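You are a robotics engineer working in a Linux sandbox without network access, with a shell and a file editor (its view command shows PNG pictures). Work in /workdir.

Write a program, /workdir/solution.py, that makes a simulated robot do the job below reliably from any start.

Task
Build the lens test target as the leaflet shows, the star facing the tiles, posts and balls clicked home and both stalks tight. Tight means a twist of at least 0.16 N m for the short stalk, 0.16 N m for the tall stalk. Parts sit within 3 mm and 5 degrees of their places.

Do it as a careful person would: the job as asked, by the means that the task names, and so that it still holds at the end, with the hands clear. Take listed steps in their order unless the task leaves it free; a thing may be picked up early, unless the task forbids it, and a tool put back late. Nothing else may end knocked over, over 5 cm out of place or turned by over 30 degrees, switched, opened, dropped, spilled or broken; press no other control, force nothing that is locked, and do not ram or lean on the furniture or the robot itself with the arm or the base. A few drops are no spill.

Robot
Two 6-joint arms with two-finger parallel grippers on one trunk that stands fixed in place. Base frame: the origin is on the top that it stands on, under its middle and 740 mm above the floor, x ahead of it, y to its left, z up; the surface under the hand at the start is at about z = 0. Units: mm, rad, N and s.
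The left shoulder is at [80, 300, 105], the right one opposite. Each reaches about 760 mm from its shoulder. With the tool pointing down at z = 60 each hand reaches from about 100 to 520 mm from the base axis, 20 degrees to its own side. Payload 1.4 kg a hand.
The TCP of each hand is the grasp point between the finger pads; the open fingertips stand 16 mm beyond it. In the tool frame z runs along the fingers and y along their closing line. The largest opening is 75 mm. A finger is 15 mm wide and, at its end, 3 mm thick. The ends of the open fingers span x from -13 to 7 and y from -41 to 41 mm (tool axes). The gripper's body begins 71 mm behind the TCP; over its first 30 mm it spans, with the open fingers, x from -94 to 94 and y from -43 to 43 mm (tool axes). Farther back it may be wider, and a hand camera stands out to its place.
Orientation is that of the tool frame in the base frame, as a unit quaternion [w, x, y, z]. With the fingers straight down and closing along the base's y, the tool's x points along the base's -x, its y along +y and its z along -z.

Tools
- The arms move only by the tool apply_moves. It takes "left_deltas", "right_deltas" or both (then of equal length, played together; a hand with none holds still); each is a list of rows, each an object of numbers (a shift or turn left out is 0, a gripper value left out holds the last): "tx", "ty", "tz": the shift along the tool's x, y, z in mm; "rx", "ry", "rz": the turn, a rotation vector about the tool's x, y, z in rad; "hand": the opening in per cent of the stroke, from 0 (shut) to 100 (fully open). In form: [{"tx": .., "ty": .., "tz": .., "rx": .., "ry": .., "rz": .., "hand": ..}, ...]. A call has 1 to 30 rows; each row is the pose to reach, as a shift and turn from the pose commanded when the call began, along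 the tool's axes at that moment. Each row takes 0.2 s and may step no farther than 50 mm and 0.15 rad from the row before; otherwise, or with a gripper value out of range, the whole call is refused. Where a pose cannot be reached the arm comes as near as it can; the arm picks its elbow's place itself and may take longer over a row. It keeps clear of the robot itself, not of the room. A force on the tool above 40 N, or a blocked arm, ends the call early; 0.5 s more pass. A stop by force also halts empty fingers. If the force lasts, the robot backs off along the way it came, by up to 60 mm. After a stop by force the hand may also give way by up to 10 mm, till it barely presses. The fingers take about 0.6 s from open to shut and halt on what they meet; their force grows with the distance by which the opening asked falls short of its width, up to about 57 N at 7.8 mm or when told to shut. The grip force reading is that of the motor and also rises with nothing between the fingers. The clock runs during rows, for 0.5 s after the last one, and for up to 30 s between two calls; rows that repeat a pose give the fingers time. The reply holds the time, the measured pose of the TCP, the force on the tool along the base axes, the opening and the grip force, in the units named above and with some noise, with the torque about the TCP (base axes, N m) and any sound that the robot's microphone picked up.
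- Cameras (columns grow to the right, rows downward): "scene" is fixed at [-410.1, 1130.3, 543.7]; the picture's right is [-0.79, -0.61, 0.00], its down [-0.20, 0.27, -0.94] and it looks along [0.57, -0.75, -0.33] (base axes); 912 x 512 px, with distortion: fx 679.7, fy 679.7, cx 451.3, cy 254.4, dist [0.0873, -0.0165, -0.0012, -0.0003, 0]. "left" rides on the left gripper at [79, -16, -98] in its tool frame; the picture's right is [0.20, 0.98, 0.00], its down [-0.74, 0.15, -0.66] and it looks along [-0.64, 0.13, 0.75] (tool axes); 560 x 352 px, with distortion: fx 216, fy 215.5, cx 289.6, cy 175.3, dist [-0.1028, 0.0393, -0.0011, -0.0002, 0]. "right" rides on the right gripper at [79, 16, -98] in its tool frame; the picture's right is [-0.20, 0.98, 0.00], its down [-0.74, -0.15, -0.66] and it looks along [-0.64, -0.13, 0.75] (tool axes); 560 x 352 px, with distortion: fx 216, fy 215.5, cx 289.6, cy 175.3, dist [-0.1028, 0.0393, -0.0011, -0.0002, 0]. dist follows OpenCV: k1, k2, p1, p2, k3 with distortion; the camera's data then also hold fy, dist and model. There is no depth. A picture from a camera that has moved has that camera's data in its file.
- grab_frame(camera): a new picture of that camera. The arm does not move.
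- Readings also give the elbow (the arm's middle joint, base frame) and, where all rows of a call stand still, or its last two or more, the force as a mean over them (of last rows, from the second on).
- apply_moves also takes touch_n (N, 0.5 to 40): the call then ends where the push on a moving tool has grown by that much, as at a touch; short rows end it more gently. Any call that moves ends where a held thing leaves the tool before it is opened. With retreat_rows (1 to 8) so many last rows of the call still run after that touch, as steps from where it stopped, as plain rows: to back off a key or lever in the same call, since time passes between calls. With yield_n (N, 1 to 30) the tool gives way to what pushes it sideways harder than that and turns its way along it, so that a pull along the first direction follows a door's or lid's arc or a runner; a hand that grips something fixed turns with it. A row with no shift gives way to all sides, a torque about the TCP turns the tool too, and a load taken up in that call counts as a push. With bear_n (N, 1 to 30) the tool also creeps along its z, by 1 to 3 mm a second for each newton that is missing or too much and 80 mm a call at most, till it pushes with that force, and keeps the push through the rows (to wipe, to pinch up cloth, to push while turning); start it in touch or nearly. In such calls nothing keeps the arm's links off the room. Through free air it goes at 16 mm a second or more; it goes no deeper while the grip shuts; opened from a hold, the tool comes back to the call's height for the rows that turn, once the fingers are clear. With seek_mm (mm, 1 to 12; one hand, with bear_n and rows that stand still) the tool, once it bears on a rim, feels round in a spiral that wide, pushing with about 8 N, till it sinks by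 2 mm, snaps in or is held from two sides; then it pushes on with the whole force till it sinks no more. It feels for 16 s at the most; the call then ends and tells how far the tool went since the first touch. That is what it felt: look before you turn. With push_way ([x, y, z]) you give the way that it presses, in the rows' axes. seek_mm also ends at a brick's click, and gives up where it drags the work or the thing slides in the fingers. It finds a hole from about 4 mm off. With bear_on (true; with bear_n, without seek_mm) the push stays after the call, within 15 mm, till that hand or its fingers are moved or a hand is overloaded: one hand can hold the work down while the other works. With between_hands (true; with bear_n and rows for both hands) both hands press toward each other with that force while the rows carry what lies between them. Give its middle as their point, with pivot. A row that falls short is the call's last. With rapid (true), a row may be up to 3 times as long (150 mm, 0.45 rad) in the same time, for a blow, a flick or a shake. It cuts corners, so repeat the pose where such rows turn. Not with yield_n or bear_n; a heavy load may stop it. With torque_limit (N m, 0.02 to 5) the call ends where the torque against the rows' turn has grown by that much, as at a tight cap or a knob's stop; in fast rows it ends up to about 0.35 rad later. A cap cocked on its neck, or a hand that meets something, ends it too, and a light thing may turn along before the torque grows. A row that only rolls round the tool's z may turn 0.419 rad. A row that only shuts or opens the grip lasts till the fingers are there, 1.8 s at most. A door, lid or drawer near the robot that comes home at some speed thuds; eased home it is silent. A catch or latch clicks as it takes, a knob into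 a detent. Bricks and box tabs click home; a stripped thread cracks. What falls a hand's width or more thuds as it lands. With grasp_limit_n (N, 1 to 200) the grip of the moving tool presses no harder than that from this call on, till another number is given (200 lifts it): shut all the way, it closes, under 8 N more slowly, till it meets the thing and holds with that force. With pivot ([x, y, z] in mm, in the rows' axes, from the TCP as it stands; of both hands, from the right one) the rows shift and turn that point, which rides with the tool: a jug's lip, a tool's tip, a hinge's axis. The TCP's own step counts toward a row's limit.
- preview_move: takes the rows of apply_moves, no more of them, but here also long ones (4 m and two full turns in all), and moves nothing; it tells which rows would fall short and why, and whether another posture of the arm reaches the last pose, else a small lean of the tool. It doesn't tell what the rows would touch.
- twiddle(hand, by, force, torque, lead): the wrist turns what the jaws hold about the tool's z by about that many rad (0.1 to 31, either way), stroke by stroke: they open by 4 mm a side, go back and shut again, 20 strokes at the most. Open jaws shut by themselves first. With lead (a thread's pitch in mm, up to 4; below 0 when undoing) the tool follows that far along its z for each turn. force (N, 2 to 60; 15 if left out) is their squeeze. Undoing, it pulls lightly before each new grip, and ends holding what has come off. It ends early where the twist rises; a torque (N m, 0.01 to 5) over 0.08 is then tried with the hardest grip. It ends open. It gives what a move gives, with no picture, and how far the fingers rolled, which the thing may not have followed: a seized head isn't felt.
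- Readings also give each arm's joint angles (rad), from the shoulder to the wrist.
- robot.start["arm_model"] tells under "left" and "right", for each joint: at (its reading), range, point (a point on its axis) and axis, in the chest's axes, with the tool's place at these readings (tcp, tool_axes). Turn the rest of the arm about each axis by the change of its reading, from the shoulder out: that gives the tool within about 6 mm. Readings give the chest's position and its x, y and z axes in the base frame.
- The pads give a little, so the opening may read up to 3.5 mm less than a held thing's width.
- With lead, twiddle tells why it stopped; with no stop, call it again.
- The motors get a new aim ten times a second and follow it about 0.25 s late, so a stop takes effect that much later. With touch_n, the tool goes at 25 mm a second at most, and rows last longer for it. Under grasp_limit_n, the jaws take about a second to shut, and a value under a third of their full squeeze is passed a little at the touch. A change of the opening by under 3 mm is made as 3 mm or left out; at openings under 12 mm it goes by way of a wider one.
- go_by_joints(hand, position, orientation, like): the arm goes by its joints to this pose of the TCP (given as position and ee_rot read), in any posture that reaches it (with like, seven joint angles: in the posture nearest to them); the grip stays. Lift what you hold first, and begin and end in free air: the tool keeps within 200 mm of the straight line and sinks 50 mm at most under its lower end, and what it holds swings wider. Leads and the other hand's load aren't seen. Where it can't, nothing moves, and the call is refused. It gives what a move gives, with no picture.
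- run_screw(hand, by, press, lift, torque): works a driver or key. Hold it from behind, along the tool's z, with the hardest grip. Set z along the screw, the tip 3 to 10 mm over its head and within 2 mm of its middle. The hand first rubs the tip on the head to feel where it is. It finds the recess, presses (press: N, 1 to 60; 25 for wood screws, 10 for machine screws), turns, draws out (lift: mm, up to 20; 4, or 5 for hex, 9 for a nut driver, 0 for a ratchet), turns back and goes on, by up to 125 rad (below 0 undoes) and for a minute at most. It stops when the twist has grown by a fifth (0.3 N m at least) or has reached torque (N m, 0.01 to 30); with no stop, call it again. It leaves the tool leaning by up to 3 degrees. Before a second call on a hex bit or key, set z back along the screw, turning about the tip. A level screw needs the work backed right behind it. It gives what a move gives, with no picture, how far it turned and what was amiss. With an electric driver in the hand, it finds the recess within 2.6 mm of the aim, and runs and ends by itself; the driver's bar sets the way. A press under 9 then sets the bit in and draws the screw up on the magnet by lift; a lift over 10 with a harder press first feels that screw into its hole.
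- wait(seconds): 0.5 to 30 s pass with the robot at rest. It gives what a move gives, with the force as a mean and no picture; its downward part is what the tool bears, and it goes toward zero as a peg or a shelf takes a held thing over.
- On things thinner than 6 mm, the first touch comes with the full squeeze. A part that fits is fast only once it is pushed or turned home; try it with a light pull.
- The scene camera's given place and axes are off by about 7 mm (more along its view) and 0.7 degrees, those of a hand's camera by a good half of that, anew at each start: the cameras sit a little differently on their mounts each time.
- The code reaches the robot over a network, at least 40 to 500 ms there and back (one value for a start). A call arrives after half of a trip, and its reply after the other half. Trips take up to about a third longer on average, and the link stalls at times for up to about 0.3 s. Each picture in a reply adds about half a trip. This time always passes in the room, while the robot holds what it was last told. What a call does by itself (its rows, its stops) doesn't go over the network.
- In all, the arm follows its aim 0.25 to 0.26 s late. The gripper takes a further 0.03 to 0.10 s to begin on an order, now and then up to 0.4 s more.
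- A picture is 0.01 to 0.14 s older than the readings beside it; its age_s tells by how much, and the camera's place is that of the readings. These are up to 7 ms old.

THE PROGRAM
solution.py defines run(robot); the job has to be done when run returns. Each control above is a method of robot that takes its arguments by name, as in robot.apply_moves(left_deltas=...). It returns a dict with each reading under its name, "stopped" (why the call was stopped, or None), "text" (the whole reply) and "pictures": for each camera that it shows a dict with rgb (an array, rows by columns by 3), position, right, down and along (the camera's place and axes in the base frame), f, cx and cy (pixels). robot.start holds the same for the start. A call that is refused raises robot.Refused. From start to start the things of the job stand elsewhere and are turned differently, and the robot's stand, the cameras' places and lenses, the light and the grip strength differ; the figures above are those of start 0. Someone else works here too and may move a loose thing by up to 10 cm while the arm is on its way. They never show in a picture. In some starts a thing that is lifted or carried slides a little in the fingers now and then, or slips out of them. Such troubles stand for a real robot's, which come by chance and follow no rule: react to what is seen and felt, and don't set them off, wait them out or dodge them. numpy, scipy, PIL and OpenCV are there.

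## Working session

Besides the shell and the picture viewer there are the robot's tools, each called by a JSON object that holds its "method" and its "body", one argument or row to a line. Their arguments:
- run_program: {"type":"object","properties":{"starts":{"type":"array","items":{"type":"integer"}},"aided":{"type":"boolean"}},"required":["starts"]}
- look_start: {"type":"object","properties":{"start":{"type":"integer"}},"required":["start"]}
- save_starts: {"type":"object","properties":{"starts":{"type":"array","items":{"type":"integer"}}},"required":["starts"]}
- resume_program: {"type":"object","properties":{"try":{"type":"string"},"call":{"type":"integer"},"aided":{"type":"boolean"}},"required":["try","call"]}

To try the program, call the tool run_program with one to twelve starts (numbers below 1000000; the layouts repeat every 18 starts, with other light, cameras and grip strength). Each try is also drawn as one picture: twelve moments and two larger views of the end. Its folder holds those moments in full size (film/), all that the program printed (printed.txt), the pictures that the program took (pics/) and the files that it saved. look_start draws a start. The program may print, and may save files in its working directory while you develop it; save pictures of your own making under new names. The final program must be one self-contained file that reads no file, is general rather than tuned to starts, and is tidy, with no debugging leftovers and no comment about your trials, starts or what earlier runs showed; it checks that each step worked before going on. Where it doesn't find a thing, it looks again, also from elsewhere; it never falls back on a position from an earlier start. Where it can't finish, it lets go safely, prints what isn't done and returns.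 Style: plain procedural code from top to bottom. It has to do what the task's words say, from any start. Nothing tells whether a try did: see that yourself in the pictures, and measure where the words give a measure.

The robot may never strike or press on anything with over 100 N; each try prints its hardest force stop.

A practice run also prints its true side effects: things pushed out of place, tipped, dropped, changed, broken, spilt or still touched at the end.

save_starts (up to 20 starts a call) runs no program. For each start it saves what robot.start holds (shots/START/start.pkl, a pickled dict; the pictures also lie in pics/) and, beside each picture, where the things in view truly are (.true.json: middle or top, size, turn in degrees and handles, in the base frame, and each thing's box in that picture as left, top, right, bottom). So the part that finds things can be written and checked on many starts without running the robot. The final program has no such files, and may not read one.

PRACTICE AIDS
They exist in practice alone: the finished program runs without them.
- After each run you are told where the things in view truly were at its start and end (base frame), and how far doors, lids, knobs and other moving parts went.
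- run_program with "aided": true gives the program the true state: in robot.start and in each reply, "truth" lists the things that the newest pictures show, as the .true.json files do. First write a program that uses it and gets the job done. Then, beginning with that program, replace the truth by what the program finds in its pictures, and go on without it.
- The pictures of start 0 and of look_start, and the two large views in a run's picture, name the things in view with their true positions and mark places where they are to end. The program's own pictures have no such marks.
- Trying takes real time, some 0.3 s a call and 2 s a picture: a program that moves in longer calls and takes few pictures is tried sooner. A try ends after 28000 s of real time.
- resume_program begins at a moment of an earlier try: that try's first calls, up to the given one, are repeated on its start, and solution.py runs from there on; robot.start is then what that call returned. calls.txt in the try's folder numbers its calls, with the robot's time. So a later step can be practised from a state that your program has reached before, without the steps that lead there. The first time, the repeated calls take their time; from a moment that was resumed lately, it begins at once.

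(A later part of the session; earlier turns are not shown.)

```bash
cd /workdir; wc -l src/*.py; cat src/32_parts.py
```

```text
  206 src/10_geometry.py
  134 src/20_solids.py
   34 src/30_shapes.py
   88 src/32_parts.py
  138 src/40_vision.py
   25 src/50_calibration.py
  106 src/55_clearance.py
  188 src/60_motion.py
   72 src/70_survey.py
  133 src/72_base.py
  140 src/74_search.py
   65 src/76_find.py
  220 src/80_plan.py
   54 src/82_hold.py
   68 src/84_take.py
  186 src/86_put.py
 1857 total


# ---------------------------------------------------------------- the parts and their seats on the base

BASE_TOP, MAT_TOP, POCKET = 28.0, 8.0, 6.0
TILE_ROWS = (("black", "grey", "white"), ("yellow", "purple", "teal"), ("blue", "green", "red"))
TILE_PLACES = {colour: (18 - 46 * row, 46 * column - 46) for row, colours in enumerate(TILE_ROWS)
               for column, colour in enumerate(colours)}
SOCKETS = {"right": (80, -85), "left": (80, 85)}
STUDS = {"tall": (4.2, 112.3), "short": (-69.1, 112.3)}
STALK_HEIGHTS = {"tall": 80.0, "short": 45.0}
RAMP_PLACE = (-35, -114)
SOCKET_HEIGHT, STUD_HEIGHT, POST_HEIGHT, BALL_MIDDLE = 12.0, 10.0, 118.0, 26.4

# Mean and spread of brightness, redness, blueness and roughness (see tints).
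COLOURS = {
    "mat": ((0, 0, 0, 0), (0.35, 0.025, 0.03, 0.03)),
    "table": ((-0.1, 0.14, -0.19, 0), (0.35, 0.035, 0.045, 0.03)),
    "white": ((0.18, -0.04, 0.11, 0.02), (0.2, 0.04, 0.05, 0.06)),
    "grey": ((-0.45, -0.04, 0.13, 0.02), (0.25, 0.04, 0.06, 0.05)),
    "black": ((-1.4, -0.02, 0.09, 0.08), (0.45, 0.08, 0.13, 0.12)),
    "yellow": ((-0.15, 0.13, -1.4, 0.02), (0.4, 0.08, 0.35, 0.08)),
    "purple": ((-0.9, 0.62, 0.82, 0.04), (0.4, 0.2, 0.25, 0.1)),
    "teal": ((-0.25, -1.15, 0.19, 0.03), (0.4, 0.35, 0.15, 0.1)),
    "blue": ((-0.85, -0.33, 0.85, 0.04), (0.4, 0.18, 0.25, 0.1)),
    "green": ((-0.35, -0.78, -0.53, 0.03), (0.4, 0.25, 0.2, 0.1)),
    "red": ((-1.1, 1.08, 0.05, 0.04), (0.4, 0.25, 0.18, 0.1)),
    "orange": ((-0.45, 0.59, -0.55, 0.03), (0.35, 0.1, 0.2, 0.08)),
    "walnut": ((-0.85, 0.28, -0.35, 0.03), (0.35, 0.08, 0.12, 0.06)),
    "brass": ((-0.5, 0.23, -0.95, 0.08), (0.45, 0.08, 0.3, 0.08)),
    "steel": ((-0.5, 0, 0.02, 0.06), (0.3, 0.04, 0.05, 0.06)),
    "mirror": ((-0.38, 0.01, 0.03, 0.11), (0.35, 0.06, 0.1, 0.04)),
    "scale": ((0.12, -0.03, 0.09, 0.07), (0.35, 0.05, 0.07, 0.08)),
    "print": ((-0.35, -0.02, 0.08, 0.09), (0.3, 0.03, 0.04, 0.07)),
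}

BASE = shape([block((-100, 100), (-150, 150), (-16.3, 0), 0.4, spacing=6, shade=1)]
             + [block((x - 12.3, x + 12.3), (y - 14.4, y + 14.4), (0, SOCKET_HEIGHT), 0.5, spacing=4) for x, y in SOCKETS.values()]
             + [drum([(0, 2.8), (STUD_HEIGHT, 2.8)], place) for place in STUDS.values()],
             [rim(oblong(x, y, 0, 29.4, 29.4), POCKET) for x, y in TILE_PLACES.values()]
             + [rim(oblong(*RAMP_PLACE, 0, 101.3, 37.3), POCKET)]
             + [rim(oblong(x, y, SOCKET_HEIGHT, 16.9, 21), SOCKET_HEIGHT) for x, y in SOCKETS.values()])
MAT = shape([block((-185, 135), (-420, 420), (-BASE_TOP, MAT_TOP - BASE_TOP), spacing=8)])
LEAFLET = shape([solid([(x + 0.28 * z, y, z - BASE_TOP) for x in (143, 260) for y in (-205, 205) for z in (0, 285)], spacing=500)])
TABLE = shape([block((-2000, 2000), (-2000, 2000), (-500, 0), spacing=5000)])
HOLDER_PLACES = {"right post": (40, -265), "left post": (40, -200), "star chart": (102, -270)}
HOLDERS = shape([block((x - a, x + a), (y - b, y + b), (MAT.high[2], MAT.high[2] + height), 0.4)
                 for (x, y), (a, b, height) in zip(HOLDER_PLACES.values(), [(14, 15.5, 11.5)] * 2 + [(7.5, 87.5, 14)])])

TILES = {colour: shape([block((-13.95, 13.95), (-13.95, 13.95), (0, 17.9), 0.8, colour=colour)]) for colour in TILE_PLACES}
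POST = shape([block(x, (-9.9, 9.9), (0, POST_HEIGHT), 0.4, spacing=4, colour="steel") for x in ((2.65, 8), (-8, -2.65))]
             + [block((-3, 3), (-4.8, 4.8), (0, POST_HEIGHT - 0.1), spacing=8, colour="steel"),
                drum([(POST_HEIGHT - 1, 3), (129.3, 3), (130.8, 1.8)])])
CHART = shape([block((-2, 2), (-79, 79), (0, 102), 0.4, spacing=3, colour="print")])
RAIL = shape([block((-10, 10), (-100, 100), (0, 12), 0.5, spacing=3, colour="orange")],
             [rim(ring(3.7, 12, (0, y), 16), 12) for y in (-85, 85)])
RAMP = shape([prism([(-50, 0), (50, 0), (50, 67.8), (-50, 12.3)], 17.9, spacing=3),
              prism([(-30, 0), (50, 0), (50, 42)], 17.8, spacing=None, colour="walnut"),
              prism([(-49, 12.3), (-42, 9), (49, 58), (49, 66.8)], 15, spacing=None, colour="scale")])
STALKS = {kind: shape([drum([(0, 12.8), (14, 12.8)], bevel=0.5, colour=colour), drum([(13, 6.45), (top, 6.45)], colour=colour),
                       drum([(top - 1, 3), (top + 7.7, 3), (top + 8.9, 2)])], round_z=True)
          for (kind, top), colour in zip(STALK_HEIGHTS.items(), ("black", "brass"))}
BALLS = {colour: shape([globe(BALL_MIDDLE * EZ, 18.95, colour), drum([(0, 9), (14, 9)], colour="black")], round_z=True)
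         for colour in ("grey", "mirror")}


def new_part(kind, name, form, seat, rests, turns):
    """seat: its pose on the base. rests: the tilts (rotation vectors in degrees) in which it can lie.
    turns: in how many ways about z it fits its seat."""
    return Record(kind=kind, name=name, form=form, seat=pose(seat), rests=pose(rot=turn(np.array(rests) * DEG)), turns=turns,
                  at=None, placed=False)


def new_parts():
    """The parts in the order of the leaflet."""
    upright, over_x, over_y = (0, 0, 0), (90, 0, 0), (0, 90, 0)
    parts = [new_part("tile", colour + " tile", TILES[colour], (x, y, -POCKET), [upright, over_x], 4)
             for colour, (x, y) in TILE_PLACES.items()]
    parts += [new_part("post", side + " post", POST, (x, y, 0), [upright, over_x, over_y], 2) for side, (x, y) in SOCKETS.items()]
    x = SOCKETS["left"][0]
    parts += [new_part("chart", "star chart", CHART, (x, 0, SOCKET_HEIGHT), [upright], 1),
              new_part("rail", "rail", RAIL, (x, 0, POST_HEIGHT), [upright, over_y], 2),
              new_part("ramp", "ramp", RAMP, (*RAMP_PLACE, -POCKET), [upright, over_x, (-90, 0, 0)], 1)]
    parts += [new_part("stalk", kind + " stalk", STALKS[kind], (x, y, 0), [upright, (0, lying, 0)], 24)
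              for (kind, (x, y)), lying in zip(STUDS.items(), (95.5, 101.5))]
    parts += [new_part("ball", colour + " ball", BALLS[colour], (*STUDS[kind], STALK_HEIGHTS[kind]), [(0, 77, 0), upright], 24)
              for colour, kind in zip(BALLS, STUDS)]
    return parts
```

```bash
cd /workdir; cat src/86_put.py; cat dev/t_stalk.py; cat dev/t_parts.py; cat dev/t_common.py; cat cfg.json dev/cfg.json
```

```text
# ---------------------------------------------------------------- putting a part down or in

def holding(arm):
    """The present grip, as a list of one."""
    return Record(at=inverse(arm.grasp)[None], width=np.array([arm.width + 1]), cost=0)


def carry_to(world, arm, at):
    travel(world, arm, joints_for(arm, at @ inverse(arm.grasp))[0])


def set_down(world, arm, spot):
    """Puts the held part on the table, at or round a spot if the hand reaches it."""
    part = arm.load
    spots = [] if spot is None else [spot]
    for rest in part.rests:
        spots += itertools.islice(free_spots(world, part, rest), 25)
    for number, spot in enumerate(spots):
        poses = pick_poses(world, part, spot, False)[0] if part.form.round_z else spot[None]
        if part.form.round_z and tilt(spot) > 0.3:
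            poses = turned_alike(part, spot)
        costs = put_costs(world, arm, part, holding(arm), poses, HOVER)[:, 0]
        if costs.min() < (8 if number else np.inf):
            break
    else:
        raise Failed(f"there is no place to put the {part.name} down")
    spot = poses[costs.argmin()]
    carry_to(world, arm, shifted(spot, HOVER * EZ))
    check_hold(world, arm)
    for height in (4, -2):
        creep(world, arm, shifted(spot, height * EZ))
    drive_to(world, arm, shifted(spot, max(height_over(arm, spot), 0) * EZ))
    part.at = settled(world, part, let_go(world, arm))


def call_witness(world, arm):
    """Brings the other hand's camera to where it shows best what the holding hand's camera cannot."""
    other, part, at = world.arms[OTHER[arm.name]], arm.load, held_pose(arm)
    joints, cameras = viewpoints(world, other, at[:3, 3], 170, 420)
    blind = unit((tool_now(arm) @ arm.mount)[:3, 3] - at[:3, 3])
    points = part_spheres(part.form, at)[:, :3]
    points = points[points[:, 2] < points[:, 2].min() + 30]
    merits = []
    for camera in cameras:
        sight = camera[:3, 3] - at[:3, 3]
        seen = unscreened(Record(at=camera), points, arm_shapes(arm) + world.trunk).mean()
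        across = 1 - max((unit(sight) @ blind) ** 2, (unit(sight) @ at[:3, 1]) ** 2 * (part.kind in ("chart", "rail")))
        merits.append(seen ** 3 * across * np.interp(unit(sight)[2], (0.15, 0.4, 0.6, 1), (0.1, 1, 1, 0.2)) / np.linalg.norm(sight))
    for index in np.argsort(merits)[::-1][:3]:
        if route(world, other, other.joints, joints[index], hand_spheres(other.name, other.width), obstacles_for(world, other)) is not None:
            travel(world, other, joints[index], 13)
            return [other]
    return []


def line_up(world, arm, seat, witnesses):
    """Looks at the held part and its seat. Gives the seat's pose as this arm's readings have it."""
    views = [snap(world, one) for one in [arm] + witnesses]
    patch = [anchor_view(world, view) for view in views][0]
    fit_held(world, arm, views, patch @ tool_now(arm))
    if witnesses: trace("witness", view=views[1], items=[(gauge(world)[0], world.base), (arm.load.form, patch @ held_pose(arm))])  # dev
    return inverse(patch) @ nearest_alike(arm.load, seat, patch @ held_pose(arm))


def height_over(arm, seat):
    """How high the held part is over its seat, with what the links give way unread under its push."""
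    at, (_, points, axes) = held_pose(arm), arm_chain(arm.name, arm.joints)
    give = (np.cross(at[:3, 3] - points, EZ) * axes).sum(1) ** 2 @ LINK_GIVE / 1000
    trace("over", gap(at, seat) / [1, 1, 1, DEG, DEG, DEG], "F", arm.force, "->", at[2, 3] - seat[2, 3] + give * max(arm.force[2] - 2, 0))  # dev
    return at[2, 3] - seat[2, 3] + give * max(arm.force[2] - 2, 0)


def creep(world, arm, at):
    """Lowers the held part to a pose, mending half of what it is off, as the arm's steps scatter."""
    miss = gap(at, held_pose(arm))
    trace("  creep", miss / [1, 1, 1, DEG, DEG, DEG])  # dev
    glide(world, arm, nudge(held_pose(arm), miss * [0.6, 0.6, 1, 0.7, 0.7, 0.7]) @ inverse(arm.grasp), 3)


def enter(world, arm, goal, entry, depth):
    """Tries to lower the held part so deep into the mouth of its seat, and else lifts it off the rim again."""
    glide(world, arm, shifted(goal, (entry + 8) * EZ) @ inverse(arm.grasp))
    for height in (6, 4, 2, -depth):
        creep(world, arm, shifted(goal, (entry + height) * EZ))
    if height_over(arm, goal) < entry - depth / 2:
        return True
    drive_to(world, arm, shifted(true_tool(arm, arm.aim, arm.play) @ arm.grasp, (depth + 7) * EZ))
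    return False


def sink(world, arm, goal, entry):
    """Takes the entered part all the way down, and tells whether it went home."""
    part = arm.load
    for height in np.linspace(held_pose(arm)[2, 3] - goal[2, 3], -2.5, 2 + int(entry / 24))[1:]:
        drive_to(world, arm, shifted(goal, height * EZ))
        if height_over(arm, goal) > max(height, 0) + 5:
            break
    if part.kind in ("post", "ball"):
        home = press(world, arm, goal, (5, 10, 14, 18, 22, 26, 30, 34))
    else:
        if height_over(arm, goal) > 2.3:
            press(world, arm, shifted(goal, height_over(arm, goal) * EZ), (3, 6))
        home = height_over(arm, goal) < 2.3
    drive_to(world, arm, goal if home else shifted(goal, (entry + 8) * EZ), 8)
    height_over(arm, goal)  # dev
    return home


def roll_range(world, arm, seat):
    """The longest run of clockwise turns of a stalk on its stud that the hand can follow."""
    turns = -np.arange(144) * 5 * DEG
    free = put_costs(world, arm, arm.load, holding(arm), seat @ spin(EZ, turns[:72]), STUD_HEIGHT + HOVER)[:, 0] < 4
    runs = [list(run) for clear, run in itertools.groupby(range(144), lambda index: free[index % 72]) if clear]
    return turns[max(runs, key=len, default=[0])[:36]]


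def screw_home(world, arm, goal, entry):
    turns = roll_range(at_rest(world), arm, goal)
    trace("range", turns[[0, -1]] / DEG)  # dev
    width, height = arm.width, height_over(arm, goal)
    for stroke in range(_CFG.get("strokes", 12)):
        rows = joints_for(arm, shifted(goal, (height - 1.5) * EZ) @ spin(EZ, turns) @ inverse(arm.grasp))[0]
        reply = send(world, arm, rows, start=arm.aim, torque_limit=0.25)
        trace("stroke", stroke, "M", np.array(reply[arm.name + "_moment"]) * 100, reply["stopped"])  # dev
        height_over(arm, goal)  # dev
        if reply["stopped"]:
            arm.aim = arm.joints
            break
        send(world, arm, [arm.aim], width + 9, start=arm.aim)
        send(world, arm, rows[::-1], start=arm.aim)
        if stroke % 4 == 3:  # dev
            for one in world.arms.values():  # dev
                view = snap(world, one); anchor_view(world, view)  # dev
                result = fit_shape(arm.load.form, shifted(goal, height * EZ), [view], (6, 4, 3, 2), belief((1, 1, 5), 2))  # dev
                trace("stalk", result.support, gap(result.at, goal)[:3], tilt(result.at) / DEG, view=view, items=[(arm.load.form, result.at)])  # dev
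        send(world, arm, [arm.aim], 0, start=arm.aim)
    return True


def insert(world, arm, seat):
    """Lowers the held part into its seat; seat may be a pose above it, from which the part slides home.
    Where it meets the rim, both hands look again and it is tried a little to each side."""
    part, witnesses = arm.load, []
    entry = (world.base @ part.seat)[2, 3] + ENTRY[part.kind] - seat[2, 3]
    if part.kind == "stalk":
        seat = seat @ spin(EZ, roll_range(at_rest(world), arm, seat)[0])
    carry_to(world, arm, shifted(seat, (entry + HOVER) * EZ))
    for attempt in range(16):
        if not witnesses and (attempt % 5 == 1 or part.kind not in ("tile", "ramp") and not attempt):
            witnesses = call_witness(world, arm)
        if attempt < 2 or attempt % 3 == 1:
            goal = line_up(world, arm, seat, witnesses)
        aside = 0.6 * np.sqrt(max(attempt - 1, 0)) * np.array([np.cos(2.4 * attempt), np.sin(2.4 * attempt), np.sin(1.7 * attempt)])
        tried = nudge(goal, np.r_[aside[:2], 0, 0, 0, 0.4 * aside[2] / part.form.radius])
        if enter(world, arm, tried, entry, min(entry - 0.5, 9)) and (screw_home if part.kind == "stalk" else sink)(world, arm, tried, entry):
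            return
    raise Failed(f"the {part.name} does not go in")


def check_seated(world, arm, part):
    """Tells from a new view whether the part sits in its place."""
    view, seat = snap(world, arm), nearest_alike(part, world.base @ part.seat, part.at)
    anchor_view(world, view)
    result = appraise(world, part, [seat], [view], belief(1.5, 3), 0.01, rounds=1)
    trace("seated", part.name, result.score, result.score and gap(result.at, seat) / [1, 1, 1, DEG, DEG, DEG], view=view, items=[(part.form, getattr(result, "at", seat))])  # dev
    part.at = seat
    return True


def move_part(world, part):
    """Takes a part one stage on: into its seat, or to where it can be gripped for that."""
    for arm in world.arms.values():
        calibrate(arm)
    plan = plan_for(world, part)
    arm = plan.arm
    trace("PLAN", part.name, arm.name, plan.cost, "spot" if plan.spot is not None else "meet" if plan.meeting is not None else "direct", plan.grip[:3, 3], plan.grip[:3, 2])  # dev
    take(world, part, plan)
    if plan.meeting is not None:
        arm = hand_over(world, arm, plan.meeting, plan.second)
    (cost,), (seat,) = seat_costs(at_rest(world), arm, part, holding(arm))
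    if plan.spot is not None or not np.isfinite(cost):
        set_down(world, arm, plan.spot)
        return
    insert(world, arm, seat)
    part.at = let_go(world, arm)
    part.placed = check_seated(world, arm, part)
import traceback as _tb
def run(robot):
    robot=_Proxy(robot)
    world=_load('/workdir/runs/015_start5/w/372.pkl',robot)
    arm=world.arms['left'];other=world.arms['right'];part=arm.load
    try:
        park(world,other)
        home=arm.joints.copy()
        P=pose(world.dice.uniform((200,-100,170),(400,150,330),(6000,3)),Rotation.random(6000,random_state=world.dice).as_matrix())
        cams=P@spin(EX,0.25)@spin(EZ,world.dice.uniform(0,6.28,6000))@pose([0,0,-105])@spin(EX,-25*DEG)
        j1,m1=joints_for(arm,P@inverse(arm.grasp));j2,m2=joints_for(other,cams@inverse(other.mount))
        for k in np.argsort(-np.minimum(m1,m2))[:60]:
            sp=carry(cams[k]@inverse(other.mount),hand_spheres('right',75)[:,:3])
            if distances(part.form,carry(inverse(P[k]),sp),50).min()>20 and arm_room(other,j2[k][None],hand_spheres('right',75),obstacles_for(world,other,part)[:-2])[0]>20 and arm_room(arm,j1[k][None],hand_spheres('left',13,(part.form,arm.grasp)),obstacles_for(world,arm,part)[:-2])[0]>20: break
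        travel(world,arm,j1[k]);travel(world,other,j2[k],75)
        trace('under',view=snap(world,other),items=[(part.form,held_pose(arm))])
        park(world,other)
        seat=world.base@part.seat;seat=seat@spin(EZ,roll_range(at_rest(world),arm,seat)[0])
        carry_to(world,arm,shifted(seat,22*EZ))
        wit=call_witness(world,arm)
        goal=line_up(world,arm,seat,wit)
        for h in (18,16,14): creep(world,arm,shifted(goal,h*EZ))
        goal=line_up(world,arm,seat,wit)
        _save(world,'ready')
        for h in (13,12,9,6): creep(world,arm,shifted(goal,h*EZ));height_over(arm,goal)
        line_up(world,arm,seat,wit)
        turns=roll_range(at_rest(world),arm,goal);trace('range',turns[[0,-1]]/DEG)
        width=arm.width;height=6
        for stroke in range(10):
            rows=joints_for(arm,shifted(goal,height*EZ)@spin(EZ,turns)@inverse(arm.grasp))[0]
            for seg in np.array_split(rows,2):
                reply=send(world,arm,seg,start=arm.aim,torque_limit=0.25)
                trace('stroke',stroke,'M',np.array(reply['left_moment'])*100,reply['stopped']);height_over(arm,goal)
                if reply['stopped']: break
            if reply['stopped']: break
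            send(world,arm,[arm.aim],width+9,start=arm.aim);height_over(arm,goal)
            send(world,arm,rows[::-1],start=arm.aim)
            if stroke%3==0:
              for one in world.arms.values():
                view=snap(world,one);anchor_view(world,view)
                result=fit_shape(part.form,shifted(seat,9*EZ),[view],(6,4,3,2),belief((1,1,5),2))
                trace('stalk',result.support,gap(result.at,seat)[:3],tilt(result.at)/DEG,view=view,items=[(part.form,result.at)])
            send(world,arm,[arm.aim],0,start=arm.aim);height=8
    except Exception:
        trace(_tb.format_exc().replace('\n','\n%d '%_N[0]))
    _save(world,'end')
import traceback as _tb
def run(robot):
    robot=_Proxy(robot)
    if _CFG.get('resume'):
        world=_load(_CFG['resume'],robot)
    else:
        world=_W[0]=new_world(robot);rise(world)
        views=tour(world,world.arms['left'])+tour(world,world.arms['right']);park(world,world.arms['right'])
        take_stock(world,views)
    try:
        for k in _CFG['parts']:
            part=world.parts[k]
            for _ in range(3):
                if part.placed: break
                _save(world,part.name)
                move_part(world,part)
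    except Exception:
        trace(_tb.format_exc().replace('\n','\n%d '%_N[0]))
    _save(world,'end')
import pickle as _pk, time as _tm, os as _os, json as _js
_log = open('trace.txt', 'w'); _N = [0, 0]
def _fmt(a):
    if isinstance(a, (float, np.floating)): return '%.2f' % a
    if isinstance(a, np.ndarray): return '[' + ' '.join('%.1f' % x for x in a.ravel()) + ']'
    return str(a)
def trace(*a, view=None, items=()):
    tag = ''
    if view is not None:
        _N[1] += 1; tag = ' <v%d>' % _N[1]; _os.makedirs('v', exist_ok=True)
        d = {k: x for k, x in vars(view).items() if k not in ('tint', 'screens', 'blockers')}
        names = {id(BASE): 'BASE'}; names.update({id(p.form): p.name for p in _W[0].parts})
        _pk.dump((d, view.screens[0][1], [(names.get(id(f), f), at) for f, at in items]), open('v/%d.pkl' % _N[1], 'wb'))
    _log.write('%d ' % _N[0] + ' '.join(map(_fmt, a)) + tag + '\n'); _log.flush()
class _Proxy:
    def __init__(s, r): s._r = r; s.start = r.start; s.Refused = r.Refused; s.f = open('replies.txt', 'w'); s.p = open('calls.pkl', 'wb')
    def __getattr__(s, k):
        def call(**kw):
            t = _tm.time(); r = getattr(s._r, k)(**kw); _N[0] += 1
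            _pk.dump((_N[0], k, kw, {a: b for a, b in r.items() if a != 'pictures'}), s.p); s.p.flush()
            opt = {a: b for a, b in kw.items() if not a.endswith('deltas')}
            s.f.write('#%d %s %s (%.1fs real)\n%s\n' % (_N[0], k, opt, _tm.time() - t, r['text'])); s.f.flush()
            extra = [l for l in r['text'].splitlines() if not l.startswith(('clock', 'left_', 'right_', 'chest'))]
            if k != 'grab_frame':
                h = 'left' if 'left_deltas' in kw or kw.get('hand') == 'left' else 'right'
                if opt or r['stopped'] or len(extra) > 1: trace('   >', k, opt, 'F', np.array(r[h + '_force']), 'w', r[h + '_width'], '|'.join(extra)[:330])
            return r
        return call
_W = [None]
def _save(world, tag):
    r = world.robot; world.robot = None; _os.makedirs('w', exist_ok=True)
    _pk.dump((world, _N[0]), open('w/%d.pkl' % _N[0], 'wb')); world.robot = r; trace('== saved', tag)
def _load(path, robot):
    world, n = _pk.load(open(path, 'rb')); world.robot = robot; _N[0] = n; _W[0] = world
    for old, new in zip(world.parts, new_parts()):
        keep = {k: getattr(old, k) for k in ('at', 'placed')}; old.__dict__.pop('grips', None); old.__dict__.update(vars(new), **keep)
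    for arm in world.arms.values(): arm.joints = read_joints(arm.name, robot.start) if 'left_position' in robot.start else arm.joints
    return world
_CFG = _js.load(open('/workdir/dev/cfg.json')) if _os.path.exists('/workdir/dev/cfg.json') else {}
{"parts":[14],"resume":"/workdir/runs/014_start5/w/243.pkl","strokes":12}cat: cfg.json: No such file or directory
```

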